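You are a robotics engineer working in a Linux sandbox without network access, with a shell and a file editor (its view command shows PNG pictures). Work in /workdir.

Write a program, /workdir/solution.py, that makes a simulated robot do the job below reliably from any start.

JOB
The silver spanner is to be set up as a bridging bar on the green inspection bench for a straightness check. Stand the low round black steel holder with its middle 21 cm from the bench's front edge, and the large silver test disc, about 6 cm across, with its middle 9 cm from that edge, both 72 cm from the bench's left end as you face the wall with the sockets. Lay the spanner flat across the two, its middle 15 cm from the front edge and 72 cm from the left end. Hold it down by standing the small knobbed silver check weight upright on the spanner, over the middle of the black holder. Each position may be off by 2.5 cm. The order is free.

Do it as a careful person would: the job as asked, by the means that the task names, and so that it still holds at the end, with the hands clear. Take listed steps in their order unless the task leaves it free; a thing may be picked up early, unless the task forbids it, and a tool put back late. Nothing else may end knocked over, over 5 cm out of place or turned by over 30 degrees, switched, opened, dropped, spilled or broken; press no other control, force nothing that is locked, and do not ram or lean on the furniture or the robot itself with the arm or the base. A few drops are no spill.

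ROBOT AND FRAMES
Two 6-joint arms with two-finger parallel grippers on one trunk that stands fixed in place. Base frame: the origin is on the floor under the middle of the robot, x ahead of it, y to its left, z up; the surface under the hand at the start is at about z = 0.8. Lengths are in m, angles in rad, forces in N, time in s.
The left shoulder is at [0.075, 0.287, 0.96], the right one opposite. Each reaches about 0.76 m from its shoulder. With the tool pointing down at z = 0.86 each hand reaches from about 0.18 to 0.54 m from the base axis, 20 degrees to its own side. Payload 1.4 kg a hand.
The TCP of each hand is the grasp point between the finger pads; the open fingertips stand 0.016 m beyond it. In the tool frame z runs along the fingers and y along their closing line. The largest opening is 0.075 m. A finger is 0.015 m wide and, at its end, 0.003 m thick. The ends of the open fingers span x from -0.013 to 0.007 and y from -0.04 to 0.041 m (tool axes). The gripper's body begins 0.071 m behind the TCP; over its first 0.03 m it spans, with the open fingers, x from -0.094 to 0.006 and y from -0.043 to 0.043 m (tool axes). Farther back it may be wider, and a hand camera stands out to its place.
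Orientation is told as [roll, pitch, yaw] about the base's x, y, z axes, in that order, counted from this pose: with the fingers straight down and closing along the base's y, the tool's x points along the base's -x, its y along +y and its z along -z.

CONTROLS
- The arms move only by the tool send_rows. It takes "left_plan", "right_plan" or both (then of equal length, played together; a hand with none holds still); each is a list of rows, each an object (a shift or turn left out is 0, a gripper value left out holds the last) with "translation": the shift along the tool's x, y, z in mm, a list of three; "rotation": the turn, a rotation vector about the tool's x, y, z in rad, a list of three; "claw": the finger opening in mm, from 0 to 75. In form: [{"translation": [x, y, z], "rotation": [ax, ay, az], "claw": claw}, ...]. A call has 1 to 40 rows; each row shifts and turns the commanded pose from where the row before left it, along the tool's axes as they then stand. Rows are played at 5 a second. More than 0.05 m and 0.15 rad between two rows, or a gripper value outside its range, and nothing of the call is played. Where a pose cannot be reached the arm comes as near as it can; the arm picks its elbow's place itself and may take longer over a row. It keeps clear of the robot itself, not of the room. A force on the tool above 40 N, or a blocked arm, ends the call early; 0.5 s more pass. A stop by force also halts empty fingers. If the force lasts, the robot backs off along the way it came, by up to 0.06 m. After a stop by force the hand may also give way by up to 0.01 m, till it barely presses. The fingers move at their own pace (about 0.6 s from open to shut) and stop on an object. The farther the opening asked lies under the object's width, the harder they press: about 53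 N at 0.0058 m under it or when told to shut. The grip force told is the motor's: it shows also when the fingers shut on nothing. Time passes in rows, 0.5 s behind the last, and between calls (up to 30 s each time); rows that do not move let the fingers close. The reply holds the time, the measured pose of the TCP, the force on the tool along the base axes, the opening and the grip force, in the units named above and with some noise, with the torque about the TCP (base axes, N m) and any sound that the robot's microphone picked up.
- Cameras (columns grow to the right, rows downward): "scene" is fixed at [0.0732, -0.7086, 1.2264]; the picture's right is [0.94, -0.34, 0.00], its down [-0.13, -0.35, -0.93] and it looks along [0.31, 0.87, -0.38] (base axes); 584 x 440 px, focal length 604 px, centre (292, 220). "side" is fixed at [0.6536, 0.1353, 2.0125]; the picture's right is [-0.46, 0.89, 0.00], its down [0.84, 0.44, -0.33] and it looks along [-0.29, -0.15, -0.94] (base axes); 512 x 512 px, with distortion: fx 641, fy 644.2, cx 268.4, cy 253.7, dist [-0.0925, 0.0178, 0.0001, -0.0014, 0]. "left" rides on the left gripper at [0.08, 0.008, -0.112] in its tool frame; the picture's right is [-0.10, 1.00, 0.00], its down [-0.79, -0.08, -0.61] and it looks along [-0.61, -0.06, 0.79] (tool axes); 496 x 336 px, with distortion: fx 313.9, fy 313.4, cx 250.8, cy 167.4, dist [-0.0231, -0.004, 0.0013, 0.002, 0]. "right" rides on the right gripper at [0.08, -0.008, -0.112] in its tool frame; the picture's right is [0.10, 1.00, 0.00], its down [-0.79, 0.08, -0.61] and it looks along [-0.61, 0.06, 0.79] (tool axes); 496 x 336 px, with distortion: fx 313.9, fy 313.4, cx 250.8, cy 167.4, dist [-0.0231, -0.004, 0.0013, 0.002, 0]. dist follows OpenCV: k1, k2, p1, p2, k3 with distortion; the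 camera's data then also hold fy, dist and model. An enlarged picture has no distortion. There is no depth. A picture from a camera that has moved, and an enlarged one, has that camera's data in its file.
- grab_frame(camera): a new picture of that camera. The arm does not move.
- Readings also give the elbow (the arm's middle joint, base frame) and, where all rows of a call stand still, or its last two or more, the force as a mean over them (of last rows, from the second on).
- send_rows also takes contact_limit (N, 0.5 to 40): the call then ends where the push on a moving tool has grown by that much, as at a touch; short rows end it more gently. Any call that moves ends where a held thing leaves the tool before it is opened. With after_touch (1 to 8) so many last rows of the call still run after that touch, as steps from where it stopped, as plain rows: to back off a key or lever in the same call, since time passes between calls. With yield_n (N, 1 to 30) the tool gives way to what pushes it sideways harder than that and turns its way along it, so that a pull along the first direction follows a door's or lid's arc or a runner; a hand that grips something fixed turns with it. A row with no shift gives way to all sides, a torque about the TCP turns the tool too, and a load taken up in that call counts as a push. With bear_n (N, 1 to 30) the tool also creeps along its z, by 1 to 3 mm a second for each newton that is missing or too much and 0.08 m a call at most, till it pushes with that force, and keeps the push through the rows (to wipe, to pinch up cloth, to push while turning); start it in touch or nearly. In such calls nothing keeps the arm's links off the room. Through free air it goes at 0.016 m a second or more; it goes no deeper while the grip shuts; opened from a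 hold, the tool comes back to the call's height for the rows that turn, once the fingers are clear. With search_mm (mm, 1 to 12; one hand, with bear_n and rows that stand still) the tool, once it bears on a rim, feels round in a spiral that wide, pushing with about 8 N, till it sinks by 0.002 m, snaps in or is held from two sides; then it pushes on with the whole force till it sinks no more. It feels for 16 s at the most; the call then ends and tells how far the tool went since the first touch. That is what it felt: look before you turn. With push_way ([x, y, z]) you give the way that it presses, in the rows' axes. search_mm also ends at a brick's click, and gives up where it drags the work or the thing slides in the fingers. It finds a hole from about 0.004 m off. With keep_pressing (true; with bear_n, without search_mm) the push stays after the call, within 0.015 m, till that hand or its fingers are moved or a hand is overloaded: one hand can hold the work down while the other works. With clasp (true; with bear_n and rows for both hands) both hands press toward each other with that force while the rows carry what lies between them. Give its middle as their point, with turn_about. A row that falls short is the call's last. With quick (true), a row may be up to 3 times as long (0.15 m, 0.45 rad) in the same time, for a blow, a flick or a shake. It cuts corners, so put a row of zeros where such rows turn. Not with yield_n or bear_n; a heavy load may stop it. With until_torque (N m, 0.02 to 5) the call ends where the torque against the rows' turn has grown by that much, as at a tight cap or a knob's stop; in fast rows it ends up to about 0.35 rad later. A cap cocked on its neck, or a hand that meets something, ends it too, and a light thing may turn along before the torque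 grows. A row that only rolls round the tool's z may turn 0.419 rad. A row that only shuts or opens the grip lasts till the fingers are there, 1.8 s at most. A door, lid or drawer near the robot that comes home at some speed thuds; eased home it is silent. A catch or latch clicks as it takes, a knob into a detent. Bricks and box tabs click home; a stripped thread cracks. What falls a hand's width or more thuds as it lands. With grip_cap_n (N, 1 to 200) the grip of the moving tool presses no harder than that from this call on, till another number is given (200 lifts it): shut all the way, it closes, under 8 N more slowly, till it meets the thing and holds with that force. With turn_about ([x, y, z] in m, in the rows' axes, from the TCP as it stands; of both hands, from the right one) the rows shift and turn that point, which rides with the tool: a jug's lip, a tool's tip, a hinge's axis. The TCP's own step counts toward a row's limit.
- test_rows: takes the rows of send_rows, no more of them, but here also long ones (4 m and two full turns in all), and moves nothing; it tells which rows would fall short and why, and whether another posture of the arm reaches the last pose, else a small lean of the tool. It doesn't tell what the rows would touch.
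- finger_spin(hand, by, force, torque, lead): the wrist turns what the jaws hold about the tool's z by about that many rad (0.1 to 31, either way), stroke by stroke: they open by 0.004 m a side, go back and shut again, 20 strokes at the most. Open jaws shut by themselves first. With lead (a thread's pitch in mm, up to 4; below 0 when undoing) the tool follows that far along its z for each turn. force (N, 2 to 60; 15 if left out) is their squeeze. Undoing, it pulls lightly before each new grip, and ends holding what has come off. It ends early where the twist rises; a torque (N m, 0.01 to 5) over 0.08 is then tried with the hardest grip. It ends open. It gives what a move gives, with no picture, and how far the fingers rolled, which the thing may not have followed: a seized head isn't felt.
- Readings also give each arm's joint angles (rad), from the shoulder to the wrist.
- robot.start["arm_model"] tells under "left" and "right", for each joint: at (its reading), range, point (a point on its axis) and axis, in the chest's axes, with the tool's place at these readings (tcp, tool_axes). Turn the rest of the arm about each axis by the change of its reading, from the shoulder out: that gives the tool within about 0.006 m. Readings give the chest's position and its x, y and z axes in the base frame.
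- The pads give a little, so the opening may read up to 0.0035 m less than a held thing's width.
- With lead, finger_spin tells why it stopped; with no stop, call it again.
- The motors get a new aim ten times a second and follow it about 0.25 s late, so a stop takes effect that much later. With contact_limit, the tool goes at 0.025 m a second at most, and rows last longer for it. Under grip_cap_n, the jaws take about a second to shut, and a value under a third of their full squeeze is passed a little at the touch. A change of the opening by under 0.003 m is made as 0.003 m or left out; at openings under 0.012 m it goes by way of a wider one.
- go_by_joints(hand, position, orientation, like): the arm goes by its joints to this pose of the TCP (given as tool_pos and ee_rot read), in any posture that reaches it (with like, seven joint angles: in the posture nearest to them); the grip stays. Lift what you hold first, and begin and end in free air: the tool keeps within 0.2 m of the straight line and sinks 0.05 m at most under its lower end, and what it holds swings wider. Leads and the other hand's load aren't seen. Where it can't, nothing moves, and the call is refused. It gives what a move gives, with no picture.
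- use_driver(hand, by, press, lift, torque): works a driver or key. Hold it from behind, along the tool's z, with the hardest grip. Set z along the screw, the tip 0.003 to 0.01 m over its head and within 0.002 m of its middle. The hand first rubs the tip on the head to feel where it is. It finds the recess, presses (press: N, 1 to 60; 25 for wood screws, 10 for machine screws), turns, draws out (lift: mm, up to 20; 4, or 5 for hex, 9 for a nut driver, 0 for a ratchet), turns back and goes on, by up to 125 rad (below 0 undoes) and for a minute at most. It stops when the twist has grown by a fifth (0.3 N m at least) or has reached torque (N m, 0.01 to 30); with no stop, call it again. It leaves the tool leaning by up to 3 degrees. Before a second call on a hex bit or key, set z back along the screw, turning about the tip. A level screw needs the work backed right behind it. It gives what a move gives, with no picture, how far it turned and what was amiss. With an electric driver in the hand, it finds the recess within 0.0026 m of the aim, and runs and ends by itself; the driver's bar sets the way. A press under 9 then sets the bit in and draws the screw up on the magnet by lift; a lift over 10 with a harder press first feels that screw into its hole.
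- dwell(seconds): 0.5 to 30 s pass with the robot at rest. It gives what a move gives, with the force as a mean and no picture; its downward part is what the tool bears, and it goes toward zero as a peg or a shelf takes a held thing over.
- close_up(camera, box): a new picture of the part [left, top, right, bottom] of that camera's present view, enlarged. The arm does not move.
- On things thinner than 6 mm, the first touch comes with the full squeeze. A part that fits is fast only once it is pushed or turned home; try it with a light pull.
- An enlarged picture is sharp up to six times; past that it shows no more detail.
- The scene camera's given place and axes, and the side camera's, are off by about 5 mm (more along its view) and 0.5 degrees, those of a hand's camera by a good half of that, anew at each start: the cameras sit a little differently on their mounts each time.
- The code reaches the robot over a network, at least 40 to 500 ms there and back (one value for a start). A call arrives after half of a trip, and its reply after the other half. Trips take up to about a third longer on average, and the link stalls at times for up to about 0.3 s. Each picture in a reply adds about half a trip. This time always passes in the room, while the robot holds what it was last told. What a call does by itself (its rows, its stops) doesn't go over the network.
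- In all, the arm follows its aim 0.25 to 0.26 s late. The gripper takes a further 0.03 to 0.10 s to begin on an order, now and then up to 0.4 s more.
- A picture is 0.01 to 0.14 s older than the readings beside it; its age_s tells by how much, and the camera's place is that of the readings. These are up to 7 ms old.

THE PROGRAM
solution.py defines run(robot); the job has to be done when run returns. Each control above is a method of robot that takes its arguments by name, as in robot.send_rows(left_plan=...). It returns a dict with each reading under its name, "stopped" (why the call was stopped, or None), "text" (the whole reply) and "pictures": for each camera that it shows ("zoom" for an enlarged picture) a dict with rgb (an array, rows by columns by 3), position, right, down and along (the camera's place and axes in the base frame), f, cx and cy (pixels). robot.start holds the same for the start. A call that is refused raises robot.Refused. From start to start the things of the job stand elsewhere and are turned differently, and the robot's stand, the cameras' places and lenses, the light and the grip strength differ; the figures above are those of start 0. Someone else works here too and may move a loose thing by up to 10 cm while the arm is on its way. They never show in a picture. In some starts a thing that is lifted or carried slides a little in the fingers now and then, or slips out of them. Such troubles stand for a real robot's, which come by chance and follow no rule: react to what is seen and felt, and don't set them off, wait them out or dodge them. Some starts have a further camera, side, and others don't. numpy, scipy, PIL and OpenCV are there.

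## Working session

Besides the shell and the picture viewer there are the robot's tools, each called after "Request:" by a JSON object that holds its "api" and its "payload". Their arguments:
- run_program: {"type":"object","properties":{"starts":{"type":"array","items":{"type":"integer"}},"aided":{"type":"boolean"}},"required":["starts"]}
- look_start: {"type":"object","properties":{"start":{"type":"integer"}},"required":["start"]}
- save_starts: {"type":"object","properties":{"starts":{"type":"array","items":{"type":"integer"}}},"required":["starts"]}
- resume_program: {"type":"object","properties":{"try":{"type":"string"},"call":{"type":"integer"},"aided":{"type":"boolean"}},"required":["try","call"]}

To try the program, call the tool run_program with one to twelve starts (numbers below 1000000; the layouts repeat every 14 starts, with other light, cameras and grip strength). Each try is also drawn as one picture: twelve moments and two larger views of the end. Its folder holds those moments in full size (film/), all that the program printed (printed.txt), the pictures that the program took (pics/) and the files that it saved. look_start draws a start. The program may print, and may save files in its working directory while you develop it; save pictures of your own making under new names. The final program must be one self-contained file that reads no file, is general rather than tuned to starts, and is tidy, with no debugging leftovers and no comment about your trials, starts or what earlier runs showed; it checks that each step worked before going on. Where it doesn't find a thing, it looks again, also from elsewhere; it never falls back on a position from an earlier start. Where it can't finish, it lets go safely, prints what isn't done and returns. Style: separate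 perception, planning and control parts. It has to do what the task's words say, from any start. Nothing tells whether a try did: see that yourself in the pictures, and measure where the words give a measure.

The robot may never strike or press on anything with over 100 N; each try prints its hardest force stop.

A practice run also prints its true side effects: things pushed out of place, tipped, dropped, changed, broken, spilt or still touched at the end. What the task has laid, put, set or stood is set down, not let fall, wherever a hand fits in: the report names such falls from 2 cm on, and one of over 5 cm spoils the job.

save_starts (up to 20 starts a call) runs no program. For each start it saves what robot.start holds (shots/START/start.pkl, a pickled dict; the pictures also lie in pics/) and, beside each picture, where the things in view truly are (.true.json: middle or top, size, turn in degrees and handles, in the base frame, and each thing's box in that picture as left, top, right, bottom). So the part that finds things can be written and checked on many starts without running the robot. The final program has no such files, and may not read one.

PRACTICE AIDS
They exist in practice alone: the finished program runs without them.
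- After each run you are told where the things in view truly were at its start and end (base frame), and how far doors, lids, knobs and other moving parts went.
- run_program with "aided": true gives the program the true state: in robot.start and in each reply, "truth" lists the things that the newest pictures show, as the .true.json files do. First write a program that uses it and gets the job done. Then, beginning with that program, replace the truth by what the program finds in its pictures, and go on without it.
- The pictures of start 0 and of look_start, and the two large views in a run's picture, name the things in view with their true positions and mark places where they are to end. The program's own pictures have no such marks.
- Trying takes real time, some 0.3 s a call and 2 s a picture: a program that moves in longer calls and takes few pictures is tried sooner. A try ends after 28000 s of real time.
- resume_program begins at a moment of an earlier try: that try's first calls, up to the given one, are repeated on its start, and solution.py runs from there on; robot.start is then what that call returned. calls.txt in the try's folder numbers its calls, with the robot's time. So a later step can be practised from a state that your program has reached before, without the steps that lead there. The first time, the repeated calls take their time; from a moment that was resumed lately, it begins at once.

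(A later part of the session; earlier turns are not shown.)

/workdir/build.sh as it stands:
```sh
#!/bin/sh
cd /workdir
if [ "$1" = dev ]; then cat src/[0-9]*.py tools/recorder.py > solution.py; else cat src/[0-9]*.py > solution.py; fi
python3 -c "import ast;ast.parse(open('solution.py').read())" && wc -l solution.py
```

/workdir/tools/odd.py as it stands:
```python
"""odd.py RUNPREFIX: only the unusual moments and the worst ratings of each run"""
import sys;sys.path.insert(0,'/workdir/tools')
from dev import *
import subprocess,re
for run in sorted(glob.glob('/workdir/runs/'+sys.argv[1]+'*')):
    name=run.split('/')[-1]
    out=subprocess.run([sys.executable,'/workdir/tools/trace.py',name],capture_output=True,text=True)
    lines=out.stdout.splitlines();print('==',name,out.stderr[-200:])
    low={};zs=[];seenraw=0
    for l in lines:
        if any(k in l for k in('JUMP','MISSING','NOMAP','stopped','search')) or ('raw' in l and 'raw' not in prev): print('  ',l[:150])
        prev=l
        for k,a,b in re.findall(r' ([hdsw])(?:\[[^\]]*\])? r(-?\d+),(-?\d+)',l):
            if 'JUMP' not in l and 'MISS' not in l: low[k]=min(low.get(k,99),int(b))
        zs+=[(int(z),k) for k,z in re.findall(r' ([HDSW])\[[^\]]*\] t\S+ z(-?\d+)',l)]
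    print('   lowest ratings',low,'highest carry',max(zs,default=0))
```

Request:
{"api": "run_program", "payload": {"starts": [56,57,58,59,60], "aided": true}}

```text
start 56: the program ran to its end; ended at 370 s after 301 calls; force stops 0; side effects: none; picture: runs/027_start56/film.png
truly, at the start (base frame, m): threaded bolt holder middle [0.573, -0.055, 0.809], turned -36.0 degrees; inspection bench front top [0.37, -0.05, 0.8], turned -90.0 degrees; hardness test block middle [0.496, -0.141, 0.807], turned -96.0 degrees; spanner middle [0.475, 0.092, 0.804], turned 0.0 degrees; check weight middle [0.369, -0.214, 0.818], turned 127.0 degrees; m-twenty-four gauged nut middle [0.63, -0.145, 0.855], turned -90.0 degrees; m-sixteen test stud middle [0.64, 0.113, 0.933], turned -90.0 degrees; m-twenty gauged nut middle [0.63, -0.07, 0.854], turned -90.0 degrees; m-sixteen test stud middle [0.64, 0.183, 0.933], turned -90.0 degrees; m-sixteen gauged nut middle [0.63, 0.005, 0.853], turned -90.0 degrees; m-sixteen test stud middle [0.64, 0.253, 0.933], turned -90.0 degrees; stud rack middle [0.64, 0.183, 0.834], turned -90.0 degrees; bare steel zero plate middle [0.56, 0.338, 0.807], turned -83.0 degrees; sorting tray middle [0.62, -0.34, 0.815], turned -90.0 degrees
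truly, at the end (base frame, m): threaded bolt holder middle [0.447, -0.051, 0.809], turned -28.0 degrees; inspection bench front top [0.37, -0.05, 0.8], turned -90.0 degrees; hardness test block middle [0.317, -0.053, 0.807], turned -74.0 degrees; spanner middle [0.379, -0.052, 0.82], turned 1.0 degrees; check weight middle [0.444, -0.05, 0.841], turned 128.0 degrees; m-sixteen hex nut middle [0.572, 0.503, 0.81], turned -54.0 degrees; m-sixteen hex nut middle [0.572, 0.441, 0.81], turned -67.0 degrees; m-sixteen hex nut middle [0.572, 0.565, 0.81], turned -38.0 degrees; sample tray middle [0.6, 0.503, 0.812], turned -90.0 degrees; bare steel zero plate middle [0.56, 0.338, 0.807], turned -83.0 degrees; m-sixteen hex bolt middle [0.62, -0.53, 0.813], turned -170.0 degrees; sorting tray middle [0.62, -0.53, 0.815], turned -90.0 degrees; sorting tray middle [0.62, -0.34, 0.815], turned -90.0 degrees; m-sixteen hex nut middle [0.628, 0.503, 0.81], turned -67.0 degrees; m-sixteen hex nut middle [0.628, 0.441, 0.81], turned -55.0 degrees; m-sixteen hex nut middle [0.628, 0.565, 0.81], turned -81.0 degrees
truly, parts that move: coating thickness gauge power switch turns from 0 (shut) to 90 (open) degrees: 0 at the start, 0 to 0 on the way, 0 at the end; coating thickness gauge zero button slides from 0 (shut) to 4 (open) mm: -0 at the start, -0 to -0 on the way, -0 at the end; torque checker power switch turns from 0 (shut) to 90 (open) degrees: 0 at the start, 0 to 0 on the way, 0 at the end
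the disc is not where it was seen; looking again
the right arm did not finish a move: stopped in row 4 (right hand): the held thing left the tool; the commanded pose is now the measured one; looking again
mishap E 0.013 call 239
the weight has slid in the fingers; looking again
The bridging bar is set up.

start 57: the program ran to its end; ended at 370 s after 306 calls; force stops 0; side effects: none; picture: runs/027_start57/film.png
truly, at the start (base frame, m): threaded bolt holder middle [0.571, 0.034, 0.809], turned 122.0 degrees; inspection bench front top [0.42, -0.05, 0.8], turned -90.0 degrees; hardness test block middle [0.55, -0.158, 0.807], turned -89.0 degrees; spanner middle [0.423, 0.256, 0.804], turned 0.0 degrees; check weight middle [0.348, -0.15, 0.818], turned 21.0 degrees; bare steel zero plate middle [0.61, 0.395, 0.807], turned -83.0 degrees; m-twenty-four gauged nut middle [0.68, -0.145, 0.855], turned -90.0 degrees; m-twenty gauged nut middle [0.68, -0.07, 0.854], turned -90.0 degrees; m-sixteen gauged nut middle [0.68, 0.005, 0.853], turned -90.0 degrees; sample tray middle [0.65, 0.56, 0.812], turned -90.0 degrees
truly, at the end (base frame, m): threaded bolt holder middle [0.496, -0.057, 0.809], turned 110.0 degrees; inspection bench front top [0.42, -0.05, 0.8], turned -90.0 degrees; hardness test block middle [0.37, -0.052, 0.807], turned -81.0 degrees; spanner middle [0.429, -0.055, 0.82], turned -2.0 degrees; check weight middle [0.49, -0.056, 0.841], turned 25.0 degrees; torque wrench head middle [0.35, -0.756, 0.807], turned to 0.0 degrees (shut 0.0, open 14.0); bare steel zero plate middle [0.61, 0.395, 0.807], turned -83.0 degrees; sample tray middle [0.65, 0.56, 0.812], turned -90.0 degrees; sorting tray middle [0.67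, -0.53, 0.815], turned -90.0 degrees; sorting tray middle [0.67, -0.34, 0.815], turned -90.0 degrees
truly, parts that move: torque wrench head turns from 0 (shut) to 14 (open) degrees: 0 at the start, 0 to 0 on the way, 0 at the end; coating thickness gauge power switch turns from 0 (shut) to 90 (open) degrees: 0 at the start, 0 to 0 on the way, 0 at the end; coating thickness gauge zero button slides from 0 (shut) to 4 (open) mm: -0 at the start, -0 to -0 on the way, -0 at the end; torque checker power switch turns from 0 (shut) to 90 (open) degrees: 0 at the start, 0 to 0 on the way, 0 at the end
mishap E 0.0104 call 240
the weight has slid in the fingers; looking again
The bridging bar is set up.

start 58: the program ran to its end; ended at 359 s after 286 calls; force stops 0; side effects: none; picture: runs/027_start58/film.png
truly, at the start (base frame, m): threaded bolt holder middle [0.592, -0.047, 0.809], turned 148.0 degrees; inspection bench front top [0.42, -0.1, 0.8], turned -90.0 degrees; hardness test block middle [0.588, -0.164, 0.807], turned 93.0 degrees; spanner middle [0.476, 0.176, 0.804], turned 0.0 degrees; check weight middle [0.371, -0.162, 0.818], turned 125.0 degrees; m-twenty-four gauged nut middle [0.68, -0.195, 0.855], turned -90.0 degrees; m-twenty gauged nut middle [0.68, -0.12, 0.854], turned -90.0 degrees; m-sixteen gauged nut middle [0.68, -0.045, 0.853], turned -90.0 degrees; sorting tray middle [0.67, -0.39, 0.815], turned -90.0 degrees; m-sixteen test stud middle [0.69, 0.123, 0.933], turned -90.0 degrees
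truly, at the end (base frame, m): threaded bolt holder middle [0.496, -0.103, 0.809], turned 147.0 degrees; inspection bench front top [0.42, -0.1, 0.8], turned -90.0 degrees; hardness test block middle [0.37, -0.104, 0.807], turned 112.0 degrees; spanner middle [0.434, -0.104, 0.82], turned 1.0 degrees; check weight middle [0.496, -0.103, 0.841], turned 117.0 degrees; m-sixteen hex nut middle [0.622, 0.451, 0.81], turned -67.0 degrees; torque wrench head middle [0.35, -0.806, 0.807], turned to 0.0 degrees (shut 0.0, open 14.0); bare steel zero plate middle [0.61, 0.348, 0.807], turned -83.0 degrees; sample tray middle [0.65, 0.513, 0.812], turned -90.0 degrees; sorting tray middle [0.67, -0.39, 0.815], turned -90.0 degrees; m-sixteen hex bolt middle [0.67, -0.58, 0.813], turned -170.0 degrees
truly, parts that move: torque wrench head turns from 0 (shut) to 14 (open) degrees: 0 at the start, 0 to 0 on the way, 0 at the end; coating thickness gauge power switch turns from 0 (shut) to 90 (open) degrees: 0 at the start, 0 to 0 on the way, 0 at the end; coating thickness gauge zero button slides from 0 (shut) to 4 (open) mm: -0 at the start, -0 to -0 on the way, -0 at the end; torque checker power switch turns from 0 (shut) to 90 (open) degrees: 0 at the start, 0 to 0 on the way, 0 at the end; torque checker clear button slides from 0 (shut) to 4 (open) mm: -0 at the start, -0 to -0 on the way, -0 at the end
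the weight is not where it was seen; looking again
mishap E 0.006 call 260
The bridging bar is set up.

start 59: the program ran to its end; ended at 495 s after 307 calls; force stops 0; side effects: none; picture: runs/027_start59/film.png
truly, at the start (base frame, m): threaded bolt holder middle [0.596, -0.083, 0.809], turned -167.0 degrees; inspection bench front top [0.42, -0.05, 0.8], turned -90.0 degrees; hardness test block middle [0.593, -0.188, 0.807], turned -79.0 degrees; spanner middle [0.404, 0.188, 0.804], turned 0.0 degrees; check weight middle [0.34, -0.179, 0.818], turned 78.0 degrees; m-twenty-four gauged nut middle [0.68, -0.145, 0.855], turned -90.0 degrees; m-twenty gauged nut middle [0.68, -0.07, 0.854], turned -90.0 degrees; m-sixteen gauged nut middle [0.68, 0.005, 0.853], turned -90.0 degrees
truly, at the end (base frame, m): threaded bolt holder middle [0.498, -0.051, 0.809], turned -156.0 degrees; inspection bench front top [0.42, -0.05, 0.8], turned -90.0 degrees; hardness test block middle [0.372, -0.055, 0.807], turned -66.0 degrees; spanner middle [0.433, -0.052, 0.82], turned 3.0 degrees; check weight middle [0.499, -0.046, 0.841], turned 89.0 degrees; torque wrench head middle [0.35, -0.756, 0.807], turned to 0.0 degrees (shut 0.0, open 14.0); m-sixteen hex nut middle [0.664, 0.468, 0.81], turned -67.0 degrees; m-sixteen hex bolt middle [0.67, -0.53, 0.813], turned -170.0 degrees; bare steel zero plate middle [0.652, 0.365, 0.807], turned -83.0 degrees; sorting tray middle [0.67, -0.53, 0.815], turned -90.0 degrees
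truly, parts that move: torque wrench head turns from 0 (shut) to 14 (open) degrees: 0 at the start, 0 to 0 on the way, 0 at the end; demagnetiser power switch turns from 0 (shut) to 90 (open) degrees: 0 at the start, 0 to 0 on the way, 0 at the end; coating thickness gauge zero button slides from 0 (shut) to 4 (open) mm: -0 at the start, -0 to -0 on the way, -0 at the end; coating thickness gauge power switch turns from 0 (shut) to 90 (open) degrees: 0 at the start, 0 to 0 on the way, 0 at the end; torque checker clear button slides from 0 (shut) to 4 (open) mm: -0 at the start, -0 to -0 on the way, -0 at the end; torque checker hexagon turns from 0 (shut) to 12 (open) degrees: 0 at the start, 0 to 0 on the way, 0 at the end; torque checker power switch turns from 0 (shut) to 90 (open) degrees: 0 at the start, 0 to 0 on the way, 0 at the end
the disc has slid in the fingers; looking again
the right arm did not finish a move: stopped in row 4 (right hand): the held thing left the tool; the commanded pose is now the measured one; looking again
mishap E 0.0083 call 242
the weight is not properly in the fingers; looking again
The bridging bar is set up.

start 60: the program ran to its end; ended at 319 s after 285 calls; force stops 0; side effects: none; picture: runs/027_start60/film.png
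truly, at the start (base frame, m): threaded bolt holder middle [0.624, 0.06, 0.809], turned 133.0 degrees; inspection bench front top [0.42, -0.05, 0.8], turned -90.0 degrees; hardness test block middle [0.582, -0.068, 0.807], turned 153.0 degrees; spanner middle [0.438, 0.157, 0.804], turned 0.0 degrees; check weight middle [0.324, -0.123, 0.818], turned -89.0 degrees; m-sixteen test stud middle [0.69, 0.159, 0.933], turned -90.0 degrees; m-twenty-four gauged nut middle [0.68, -0.145, 0.855], turned -90.0 degrees; m-sixteen test stud middle [0.69, 0.229, 0.933], turned -90.0 degrees; m-twenty gauged nut middle [0.68, -0.07, 0.854], turned -90.0 degrees; m-sixteen test stud middle [0.69, 0.299, 0.933], turned -90.0 degrees; m-sixteen gauged nut middle [0.68, 0.005, 0.853], turned -90.0 degrees; bare steel zero plate middle [0.61, 0.384, 0.807], turned -83.0 degrees; stud rack middle [0.69, 0.229, 0.834], turned -90.0 degrees
truly, at the end (base frame, m): threaded bolt holder middle [0.492, -0.054, 0.809], turned 126.0 degrees; inspection bench front top [0.42, -0.05, 0.8], turned -90.0 degrees; hardness test block middle [0.37, -0.051, 0.807], turned 168.0 degrees; spanner middle [0.429, -0.054, 0.82], turned -1.0 degrees; check weight middle [0.497, -0.054, 0.841], turned -92.0 degrees; torque wrench head middle [0.35, -0.756, 0.807], turned to 0.0 degrees (shut 0.0, open 14.0); bare steel zero plate middle [0.61, 0.384, 0.807], turned -83.0 degrees; sample tray middle [0.65, 0.549, 0.812], turned -90.0 degrees; sorting tray middle [0.67, -0.53, 0.815], turned -90.0 degrees; sorting tray middle [0.67, -0.34, 0.815], turned -90.0 degrees
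truly, parts that move: torque wrench head turns from 0 (shut) to 14 (open) degrees: 0 at the start, 0 to 0 on the way, 0 at the end; demagnetiser power switch turns from 0 (shut) to 90 (open) degrees: 0 at the start, 0 to 0 on the way, 0 at the end; coating thickness gauge power switch turns from 0 (shut) to 90 (open) degrees: 0 at the start, 0 to 0 on the way, 0 at the end; coating thickness gauge zero button slides from 0 (shut) to 4 (open) mm: -0 at the start, -0 to -0 on the way, -0 at the end; torque checker power switch turns from 0 (shut) to 90 (open) degrees: 0 at the start, 0 to 0 on the way, 0 at the end; torque checker clear button slides from 0 (shut) to 4 (open) mm: -0 at the start, -0 to -0 on the way, -0 at the end
the holder is not where it was seen; looking again
mishap E 0.0079 call 246
The bridging bar is set up.
```

```bash
cd /workdir && ./build.sh > /dev/null; python3 tools/odd.py 027; for s in 58 60; do python3 tools/trace.py 027_start$s 236 | cut -c1-150; done; python3 tools/trace.py 027_start59 95 135 | cut -c1-150; python3 tools/trace.py 027_start59 236 275| cut -c1-150
```

```text
== 027_start56 
   102 r reach map d[56 28 0] r0,2,0/1.0 MISSING
   107 r inspect map d[-3 2 0] r-0,2,68/1.0 JUMP65
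   126 166 r _bad_carry/carry 4 cmd [-27.8  28.7  -0.6] got [-17.2  32.7  11.6] F [-0 -1 -1] w 0.0 stopped in row 4 (right hand): the held thing left the
   131 r inspect map d[-3 2 0] r-0,13,76/1.0 JUMP32
   242 r check_hold  raw[-1 1 13]t0 W[-1 1 -0] t0/1 z10 r1,5,63/0.5
   lowest ratings {'h': 56, 'd': 51, 's': 72, 'w': 48} highest carry (38, 'S')
== 027_start57 
   243 r check_hold  raw[0 -0 12]t0 W[1 0 1] t6/1 z13 r0,58,67/0.6
   lowest ratings {'h': 46, 'd': 54, 's': 72, 'w': 49} highest carry (38, 'S')
== 027_start58 
   101 r reach map w[-77 51 -0] r-0,1,66/1.0 MISSING
   106 r inspect map w[-77 51 -0] r0,1,62/1.0 MISSING
   109 r inspect map w[-77 51 -0] r-1,1,6/0.3 MISSING
   112 r inspect map w[-2 1 -0] r1,2,65/1.0 JUMP90
   263 r check_hold  raw[-1 -2 7]t0 W[1 -1 2] t4/0 z17 r-1,65,75/0.6
   lowest ratings {'h': 59, 'd': 65, 's': 73, 'w': 51} highest carry (36, 'W')
== 027_start59 
   110 r check_hold  raw[5 1 4]t0 D[8 0 -4] t7/1 z17 r4,68,80/0.7
   158 266 r _bad_carry/carry 4 cmd [-34.9  22.4  -1.8] got [-23.2  26.5  12.2] F [-0 1 0] w 0.0 stopped in row 4 (right hand): the held thing left the t
   163 r inspect map d[4 -3 0] r32,72,72/1.0 JUMP10
   lowest ratings {'h': 61, 'd': 63, 's': 75, 'w': 57} highest carry (39, 'W')
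== 027_start60 
   62 l reach map h[52 -61 0] r-1,3,96/1.0 MISSING
   67 l inspect map h[-1 3 0] r-1,1,73/1.0 JUMP83
   249 r check_hold  raw[-1 -1 8]t0 W[-4 -2 1] t2/1 z16 r2,63,62/0.6
   lowest ratings {'h': 49, 'd': 69, 's': 69, 'w': 52} highest carry (37, 'S')
237 l check_hold  S[-3 1 1] t1/0 z25
244 l inspect map h[-0 -1 0] r39,59,47/0.5 d[-2 2 0] r72,74,74/0.9 s[-0 1 1] r57,80,80/1.0
248 r reach map w[-2 1 -0] r67,68,67/1.0
252 r reach map w[-2 1 -0] r60,60,60/1.0
257 r check_hold  W[-1 -2 -0] t0/0 z0 r49,71/0.6
263 r check_hold  raw[-1 -2 7]t0 W[1 -1 2] t4/0 z17 r-1,65,75/0.6
266 r check_hold  raw[-1 1 6]t4 W[0 1 0] t0/4 z26 r77,77,80/0.7
269 r check_hold  raw[-1 0 6]t4 W[0 1 0] t0/4 z25 r75,76,79/0.7
272 r check_hold  raw[-1 1 7]t4 W[-0 1 1] t0/4 z36 r68,69,72/0.7
275 r check_hold map raw[-1 1 6]t4 W[0 1 -0] t0/4 z35 r69,73,73/0.7
278 r check_hold  raw[-1 1 7]t4 W[-0 1 1] t0/4 z32 r68,73,74/0.7
285 r inspect map h[-0 1 0] r54,69,70/0.5 d[-1 2 0] r59,65,69/0.9 s[-1 0 1] r64,73,73/0.9 w[-2 1 1] r31,51,35/1.0
238 r reach map w[-1 -1 -0] r59,59,58/1.0
243 r check_hold  W[-1 -1 -0] t0/0 z0 r49,68/0.6
249 r check_hold  raw[-1 -1 8]t0 W[-4 -2 1] t2/1 z16 r2,63,62/0.6
252 r check_hold  raw[-0 -1 7]t2 W[-4 -2 1] t0/2 z24 r72,73,73/0.7
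255 r check_hold  raw[-1 -2 7]t2 W[-4 -3 1] t0/2 z25 r71,73,72/0.7
258 r check_hold  raw[-0 -1 8]t2 W[-4 -2 1] t0/2 z26 r74,74,74/0.7
261 r check_hold  raw[-0 -2 7]t2 W[-3 -3 0] t0/2 z25 r75,75,75/0.7
264 r check_hold  raw[-1 -2 8]t2 W[-4 -3 1] t0/2 z25 r68,69,69/0.7
267 r check_hold  raw[-2 0 7]t2 W[-5 -1 0] t0/2 z25 r66,67,67/0.7
270 r check_hold  raw[-2 1 7]t2 W[-5 0 0] t0/2 z36 r65,67,66/0.7
273 r check_hold map raw[-1 1 8]t3 W[-4 0 1] t0/3 z36 r71,75,73/0.7
277 r check_hold  raw[-1 1 9]t2 W[-4 -0 2] t0/2 z32 r67,68,68/0.7
284 r inspect map h[-1 2 0] r48,49,57/0.5 d[-2 1 0] r64,71,61/0.9 s[-0 -1 1] r65,78,78/0.9 w[-1 1 1] r30,52,49/1.0
95 r reach map d[4 -1 0] r68,84,84/1.0
98 r reach map d[6 -1 0] r68,82,82/1.0
103 r check_hold  D[6 -0 -0] t0/0 z0 r74,78/0.8
107 r check_hold  D[6 -1 1] t1/2 z23 r46,55,81/0.7
110 r check_hold  raw[5 1 4]t0 D[8 0 -4] t7/1 z17 r4,68,80/0.7
113 r check_hold  raw[4 0 3]t7 D[7 -0 -4] t0/6 z25 r79,83,83/0.8
116 r check_hold  raw[2 0 3]t7 D[6 -0 -5] t0/6 z26 r79,81,83/0.8
119 r check_hold  raw[2 -0 3]t7 D[5 -0 -5] t0/7 z27 r75,79,77/0.8
122 r check_hold  raw[2 -0 5]t7 D[6 -0 -3] t0/6 z25 r35,77,77/0.8
125 r check_hold  raw[-1 -1 8]t7 D[5 -1 -4] t1/5 z22 r24,74,76/0.8
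236 r check_hold  W[6 -3 -1] t0/0 z-0 r54,69/0.7
250 r inspect map w[6 -4 -0] r40,60,61/1.0
253 r reach map w[6 -3 -0] r55,57,56/1.0
259 r reach map w[7 -3 -0] r60,62,58/1.0
264 r check_hold  W[7 -4 -1] t0/0 z-0 r63,70/0.7
267 r check_hold  W[7 -3 0] t0/1 z24 r64,74,74/0.6
270 r check_hold  W[7 -3 1] t0/1 z24 r65,76,76/0.6
273 r check_hold  W[6 -4 0] t0/0 z25 r66,76,76/0.6
```

```bash
cd /workdir && ./build.sh && awk 'length>120' solution.py; grep -c -i -E "pickle|truth|mishap|open\(" solution.py; python3 -m pyflakes solution.py 2>&1 | head -5; cp -r src bak/src_i; cp solution.py bak/solution_final_b.py
```

```text
1913 solution.py
0
python3.13: No module named pyflakes
```

Request:
{"api": "run_program", "payload": {"starts": [114,115,116,117,118,119,120], "aided": false}}

```text
start 114: the program ran to its end; ended at 732 s after 484 calls; force stops 0; side effects: none; picture: runs/028_start114/film.png
truly, at the start (base frame, m): threaded bolt holder middle [0.592, -0.047, 0.809], turned 148.0 degrees; inspection bench front top [0.42, -0.1, 0.8], turned -90.0 degrees; hardness test block middle [0.588, -0.164, 0.807], turned 93.0 degrees; spanner middle [0.476, 0.176, 0.804], turned 0.0 degrees; check weight middle [0.371, -0.162, 0.818], turned 125.0 degrees; m-twenty-four gauged nut middle [0.68, -0.195, 0.855], turned -90.0 degrees; m-twenty gauged nut middle [0.68, -0.12, 0.854], turned -90.0 degrees; m-sixteen test stud middle [0.69, 0.123, 0.933], turned -90.0 degrees; m-sixteen gauged nut middle [0.68, -0.045, 0.853], turned -90.0 degrees
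truly, at the end (base frame, m): threaded bolt holder middle [0.497, -0.104, 0.809], turned 147.0 degrees; inspection bench front top [0.42, -0.1, 0.8], turned -90.0 degrees; hardness test block middle [0.372, -0.103, 0.807], turned 94.0 degrees; spanner middle [0.434, -0.105, 0.82], turned 1.0 degrees; check weight middle [0.499, -0.103, 0.841], turned -154.0 degrees; torque wrench head middle [0.35, -0.806, 0.807], turned to 0.0 degrees (shut 0.0, open 14.0); bare steel zero plate middle [0.61, 0.348, 0.807], turned -83.0 degrees; sample tray middle [0.65, 0.513, 0.812], turned -90.0 degrees; sorting tray middle [0.67, -0.39, 0.815], turned -90.0 degrees; m-sixteen hex bolt middle [0.67, -0.58, 0.813], turned -170.0 degrees
truly, parts that move: torque wrench head turns from 0 (shut) to 14 (open) degrees: 0 at the start, 0 to 0 on the way, 0 at the end; demagnetiser power switch turns from 0 (shut) to 90 (open) degrees: 0 at the start, 0 to 0 on the way, 0 at the end; coating thickness gauge power switch turns from 0 (shut) to 90 (open) degrees: 0 at the start, 0 to 0 on the way, 0 at the end; coating thickness gauge zero button slides from 0 (shut) to 4 (open) mm: -0 at the start, -0 to -0 on the way, -0 at the end; torque checker power switch turns from 0 (shut) to 90 (open) degrees: 0 at the start, 0 to 0 on the way, 0 at the end; torque checker clear button slides from 0 (shut) to 4 (open) mm: -0 at the start, -0 to -0 on the way, -0 at the end
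the weight is not where it was seen; looking again
the weight is not properly in the fingers; looking again
the right arm did not finish a move: stopped in row 4 (right hand): the held thing left the tool; the commanded pose is now the measured one; looking again
the right arm did not finish a move: stopped in row 4 (right hand): the held thing left the tool; the commanded pose is now the measured one; looking again
The bridging bar is set up.

start 115: the program ran to its end; ended at 337 s after 299 calls; force stops 0; side effects: none; picture: runs/028_start115/film.png
truly, at the start (base frame, m): threaded bolt holder middle [0.596, -0.083, 0.809], turned -167.0 degrees; inspection bench front top [0.42, -0.05, 0.8], turned -90.0 degrees; hardness test block middle [0.593, -0.188, 0.807], turned -79.0 degrees; spanner middle [0.404, 0.188, 0.804], turned 0.0 degrees; check weight middle [0.34, -0.179, 0.818], turned 78.0 degrees; m-twenty-four gauged nut middle [0.68, -0.145, 0.855], turned -90.0 degrees; m-twenty gauged nut middle [0.68, -0.07, 0.854], turned -90.0 degrees; sorting tray middle [0.67, -0.34, 0.815], turned -90.0 degrees; m-sixteen gauged nut middle [0.68, 0.005, 0.853], turned -90.0 degrees
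truly, at the end (base frame, m): threaded bolt holder middle [0.492, -0.053, 0.809], turned -152.0 degrees; inspection bench front top [0.42, -0.05, 0.8], turned -90.0 degrees; hardness test block middle [0.372, -0.05, 0.807], turned -37.0 degrees; spanner middle [0.427, -0.05, 0.82], turned 0.0 degrees; check weight middle [0.493, -0.049, 0.841], turned 86.0 degrees; bare steel zero plate middle [0.652, 0.365, 0.807], turned -83.0 degrees; m-sixteen hex bolt middle [0.67, -0.53, 0.813], turned -170.0 degrees; sorting tray middle [0.67, -0.53, 0.815], turned -90.0 degrees
truly, parts that move: torque wrench head turns from 0 (shut) to 14 (open) degrees: 0 at the start, 0 to 0 on the way, 0 at the end; demagnetiser power switch turns from 0 (shut) to 90 (open) degrees: 0 at the start, 0 to 0 on the way, 0 at the end; coating thickness gauge zero button slides from 0 (shut) to 4 (open) mm: -0 at the start, -0 to -0 on the way, -0 at the end; coating thickness gauge power switch turns from 0 (shut) to 90 (open) degrees: 0 at the start, 0 to 0 on the way, 0 at the end; torque checker power switch turns from 0 (shut) to 90 (open) degrees: 0 at the start, 0 to 0 on the way, 0 at the end; torque checker clear button slides from 0 (shut) to 4 (open) mm: -0 at the start, -0 to -0 on the way, -0 at the end
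The bridging bar is set up.

start 116: the program ran to its end; ended at 391 s after 272 calls; force stops 0; side effects: none; picture: runs/028_start116/film.png
truly, at the start (base frame, m): threaded bolt holder middle [0.624, 0.06, 0.809], turned 133.0 degrees; inspection bench front top [0.42, -0.05, 0.8], turned -90.0 degrees; hardness test block middle [0.582, -0.068, 0.807], turned 153.0 degrees; spanner middle [0.438, 0.157, 0.804], turned 0.0 degrees; check weight middle [0.324, -0.123, 0.818], turned -89.0 degrees; m-sixteen test stud middle [0.69, 0.159, 0.933], turned -90.0 degrees; m-sixteen test stud middle [0.69, 0.229, 0.933], turned -90.0 degrees; m-sixteen gauged nut middle [0.68, 0.005, 0.853], turned -90.0 degrees; m-sixteen test stud middle [0.69, 0.299, 0.933], turned -90.0 degrees; stud rack middle [0.69, 0.229, 0.834], turned -90.0 degrees; m-twenty gauged nut middle [0.68, -0.07, 0.854], turned -90.0 degrees; bare steel zero plate middle [0.61, 0.384, 0.807], turned -83.0 degrees
truly, at the end (base frame, m): threaded bolt holder middle [0.494, -0.054, 0.809], turned 133.0 degrees; inspection bench front top [0.42, -0.05, 0.8], turned -90.0 degrees; hardness test block middle [0.371, -0.05, 0.807], turned 168.0 degrees; spanner middle [0.428, -0.051, 0.82], turned -1.0 degrees; check weight middle [0.495, -0.052, 0.841], turned -92.0 degrees; bare steel zero plate middle [0.61, 0.384, 0.807], turned -83.0 degrees; sample tray middle [0.65, 0.549, 0.812], turned -90.0 degrees; m-sixteen hex bolt middle [0.67, -0.53, 0.813], turned -170.0 degrees; sorting tray middle [0.67, -0.53, 0.815], turned -90.0 degrees; sorting tray middle [0.67, -0.34, 0.815], turned -90.0 degrees
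truly, parts that move: coating thickness gauge power switch turns from 0 (shut) to 90 (open) degrees: 0 at the start, 0 to 0 on the way, 0 at the end; coating thickness gauge zero button slides from 0 (shut) to 4 (open) mm: -0 at the start, -0 to -0 on the way, -0 at the end; torque checker power switch turns from 0 (shut) to 90 (open) degrees: 0 at the start, 0 to 0 on the way, 0 at the end; torque checker clear button slides from 0 (shut) to 4 (open) mm: -0 at the start, -0 to -0 on the way, -0 at the end
The bridging bar is set up.

start 117: the program ran to its end; ended at 311 s after 273 calls; force stops 0; side effects: none; picture: runs/028_start117/film.png
truly, at the start (base frame, m): threaded bolt holder middle [0.625, -0.05, 0.809], turned -41.0 degrees; inspection bench front top [0.47, -0.1, 0.8], turned -90.0 degrees; hardness test block middle [0.663, -0.245, 0.807], turned -60.0 degrees; spanner middle [0.493, 0.022, 0.804], turned 0.0 degrees; check weight middle [0.409, -0.315, 0.818], turned -158.0 degrees
truly, at the end (base frame, m): threaded bolt holder middle [0.549, -0.1, 0.809], turned -39.0 degrees; inspection bench front top [0.47, -0.1, 0.8], turned -90.0 degrees; hardness test block middle [0.423, -0.096, 0.807], turned -21.0 degrees; spanner middle [0.482, -0.097, 0.82], turned -1.0 degrees; check weight middle [0.549, -0.097, 0.841], turned -150.0 degrees; m-sixteen hex nut middle [0.672, 0.52, 0.81], turned -38.0 degrees; m-sixteen hex nut middle [0.672, 0.458, 0.81], turned -54.0 degrees; m-sixteen hex nut middle [0.672, 0.396, 0.81], turned -67.0 degrees; sample tray middle [0.7, 0.458, 0.812], turned -90.0 degrees
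truly, parts that move: coating thickness gauge power switch turns from 0 (shut) to 90 (open) degrees: 0 at the start, 0 to 0 on the way, 0 at the end; coating thickness gauge zero button slides from 0 (shut) to 4 (open) mm: -0 at the start, -0 to -0 on the way, -0 at the end; torque checker clear button slides from 0 (shut) to 4 (open) mm: -0 at the start, -0 to -0 on the way, -0 at the end; torque checker hexagon turns from 0 (shut) to 12 (open) degrees: 0 at the start, 0 to 0 on the way, 0 at the end; torque checker power switch turns from 0 (shut) to 90 (open) degrees: 0 at the start, 0 to 0 on the way, 0 at the end; demagnetiser power switch turns from 0 (shut) to 90 (open) degrees: 0 at the start, 0 to 0 on the way, 0 at the end
the weight is not where it was seen; looking again
The bridging bar is set up.

start 118: the program ran to its end; ended at 309 s after 269 calls; force stops 0; side effects: none; picture: runs/028_start118/film.png
truly, at the start (base frame, m): threaded bolt holder middle [0.679, 0.038, 0.809], turned -13.0 degrees; inspection bench front top [0.47, -0.1, 0.8], turned -90.0 degrees; hardness test block middle [0.653, -0.182, 0.807], turned -142.0 degrees; spanner middle [0.539, 0.098, 0.804], turned 0.0 degrees; check weight middle [0.425, -0.194, 0.818], turned 29.0 degrees; bare steel zero plate middle [0.66, 0.347, 0.807], turned -83.0 degrees; m-sixteen hex nut middle [0.672, 0.45, 0.81], turned -67.0 degrees; m-sixteen hex nut middle [0.672, 0.512, 0.81], turned -54.0 degrees
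truly, at the end (base frame, m): threaded bolt holder middle [0.548, -0.106, 0.809], turned -9.0 degrees; inspection bench front top [0.47, -0.1, 0.8], turned -90.0 degrees; hardness test block middle [0.425, -0.1, 0.807], turned -140.0 degrees; spanner middle [0.482, -0.104, 0.82], turned -1.0 degrees; check weight middle [0.551, -0.102, 0.841], turned 20.0 degrees; torque wrench head middle [0.4, -0.806, 0.807], turned to 0.0 degrees (shut 0.0, open 14.0); m-sixteen hex nut middle [0.672, 0.512, 0.81], turned -54.0 degrees; m-sixteen hex nut middle [0.672, 0.45, 0.81], turned -67.0 degrees; m-sixteen hex nut middle [0.672, 0.574, 0.81], turned -38.0 degrees
truly, parts that move: torque wrench head turns from 0 (shut) to 14 (open) degrees: 0 at the start, 0 to 0 on the way, 0 at the end; coating thickness gauge power switch turns from 0 (shut) to 90 (open) degrees: 0 at the start, 0 to 0 on the way, 0 at the end; coating thickness gauge zero button slides from 0 (shut) to 4 (open) mm: -0 at the start, -0 to -0 on the way, -0 at the end; torque checker power switch turns from 0 (shut) to 90 (open) degrees: 0 at the start, 0 to 0 on the way, 0 at the end; torque checker clear button slides from 0 (shut) to 4 (open) mm: -0 at the start, -0 to -0 on the way, -0 at the end
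The bridging bar is set up.

start 119: the program ran to its end; ended at 461 s after 293 calls; force stops 0; side effects: none; picture: runs/028_start119/film.png
truly, at the start (base frame, m): threaded bolt holder middle [0.54, 0.006, 0.809], turned -35.0 degrees; inspection bench front top [0.37, -0.1, 0.8], turned -90.0 degrees; hardness test block middle [0.568, -0.15, 0.807], turned 176.0 degrees; spanner middle [0.379, 0.101, 0.804], turned 0.0 degrees; check weight middle [0.255, -0.129, 0.818], turned 20.0 degrees; m-twenty-four gauged nut middle [0.63, -0.195, 0.855], turned -90.0 degrees; m-sixteen hex nut middle [0.572, 0.447, 0.81], turned -67.0 degrees; bare steel zero plate middle [0.56, 0.344, 0.807], turned -83.0 degrees; m-twenty gauged nut middle [0.63, -0.12, 0.854], turned -90.0 degrees; m-sixteen hex nut middle [0.572, 0.509, 0.81], turned -54.0 degrees; m-sixteen gauged nut middle [0.63, -0.045, 0.853], turned -90.0 degrees; m-sixteen hex nut middle [0.572, 0.571, 0.81], turned -38.0 degrees; sample tray middle [0.6, 0.509, 0.812], turned -90.0 degrees; sorting tray middle [0.62, -0.39, 0.815], turned -90.0 degrees; m-sixteen hex nut middle [0.628, 0.447, 0.81], turned -55.0 degrees; m-sixteen hex nut middle [0.628, 0.509, 0.81], turned -67.0 degrees
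truly, at the end (base frame, m): threaded bolt holder middle [0.443, -0.102, 0.809], turned -49.0 degrees; inspection bench front top [0.37, -0.1, 0.8], turned -90.0 degrees; hardness test block middle [0.322, -0.096, 0.807], turned -148.0 degrees; spanner middle [0.378, -0.099, 0.82], turned -2.0 degrees; check weight middle [0.447, -0.099, 0.841], turned -24.0 degrees; m-sixteen hex nut middle [0.572, 0.509, 0.81], turned -54.0 degrees; m-sixteen hex nut middle [0.572, 0.447, 0.81], turned -67.0 degrees; m-sixteen hex nut middle [0.572, 0.571, 0.81], turned -38.0 degrees; bare steel zero plate middle [0.56, 0.344, 0.807], turned -83.0 degrees; sample tray middle [0.6, 0.509, 0.812], turned -90.0 degrees; sorting tray middle [0.62, -0.39, 0.815], turned -90.0 degrees; m-sixteen hex nut middle [0.628, 0.509, 0.81], turned -67.0 degrees; torque wrench head middle [0.3, -0.806, 0.807], turned to 0.0 degrees (shut 0.0, open 14.0); m-sixteen hex nut middle [0.628, 0.447, 0.81], turned -55.0 degrees; m-sixteen hex nut middle [0.628, 0.571, 0.81], turned -81.0 degrees; m-sixteen hex bolt middle [0.62, -0.58, 0.813], turned -170.0 degrees
truly, parts that move: torque wrench head turns from 0 (shut) to 14 (open) degrees: 0 at the start, 0 to 0 on the way, 0 at the end; coating thickness gauge power switch turns from 0 (shut) to 90 (open) degrees: 0 at the start, 0 to 0 on the way, 0 at the end; coating thickness gauge zero button slides from 0 (shut) to 4 (open) mm: -0 at the start, -0 to -0 on the way, -0 at the end; torque checker power switch turns from 0 (shut) to 90 (open) degrees: 0 at the start, 0 to 0 on the way, 0 at the end; torque checker clear button slides from 0 (shut) to 4 (open) mm: -0 at the start, -0 to -0 on the way, -0 at the end
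The bridging bar is set up.

start 120: the program ran to its end; ended at 345 s after 250 calls; force stops 0; side effects: none; picture: runs/028_start120/film.png
truly, at the start (base frame, m): threaded bolt holder middle [0.563, -0.121, 0.809], turned -4.0 degrees; inspection bench front top [0.42, -0.1, 0.8], turned -90.0 degrees; hardness test block middle [0.554, -0.205, 0.807], turned -7.0 degrees; spanner middle [0.494, 0.126, 0.804], turned 0.0 degrees; check weight middle [0.331, -0.163, 0.818], turned 125.0 degrees; m-twenty-four gauged nut middle [0.68, -0.195, 0.855], turned -90.0 degrees; m-twenty gauged nut middle [0.68, -0.12, 0.854], turned -90.0 degrees; m-sixteen gauged nut middle [0.68, -0.045, 0.853], turned -90.0 degrees; sorting tray middle [0.67, -0.39, 0.815], turned -90.0 degrees
truly, at the end (base frame, m): threaded bolt holder middle [0.495, -0.101, 0.809], turned -13.0 degrees; inspection bench front top [0.42, -0.1, 0.8], turned -90.0 degrees; hardness test block middle [0.369, -0.1, 0.807], turned 1.0 degrees; spanner middle [0.43, -0.101, 0.82], turned 0.0 degrees; check weight middle [0.495, -0.1, 0.841], turned 122.0 degrees; torque wrench head middle [0.35, -0.806, 0.807], turned to 0.0 degrees (shut 0.0, open 14.0); m-sixteen hex nut middle [0.642, 0.418, 0.81], turned -67.0 degrees; sorting tray middle [0.67, -0.39, 0.815], turned -90.0 degrees; sample tray middle [0.67, 0.48, 0.812], turned -90.0 degrees; bare steel zero plate middle [0.63, 0.315, 0.807], turned -83.0 degrees; m-sixteen hex bolt middle [0.67, -0.58, 0.813], turned -170.0 degrees
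truly, parts that move: torque wrench head turns from 0 (shut) to 14 (open) degrees: 0 at the start, 0 to 0 on the way, 0 at the end; demagnetiser power switch turns from 0 (shut) to 90 (open) degrees: 0 at the start, 0 to 0 on the way, 0 at the end; coating thickness gauge zero button slides from 0 (shut) to 4 (open) mm: -0 at the start, -0 to -0 on the way, -0 at the end; coating thickness gauge power switch turns from 0 (shut) to 90 (open) degrees: 0 at the start, 0 to 0 on the way, 0 at the end; torque checker power switch turns from 0 (shut) to 90 (open) degrees: 0 at the start, 0 to 0 on the way, 0 at the end; torque checker clear button slides from 0 (shut) to 4 (open) mm: -0 at the start, -0 to -0 on the way, -0 at the end
The bridging bar is set up.
```

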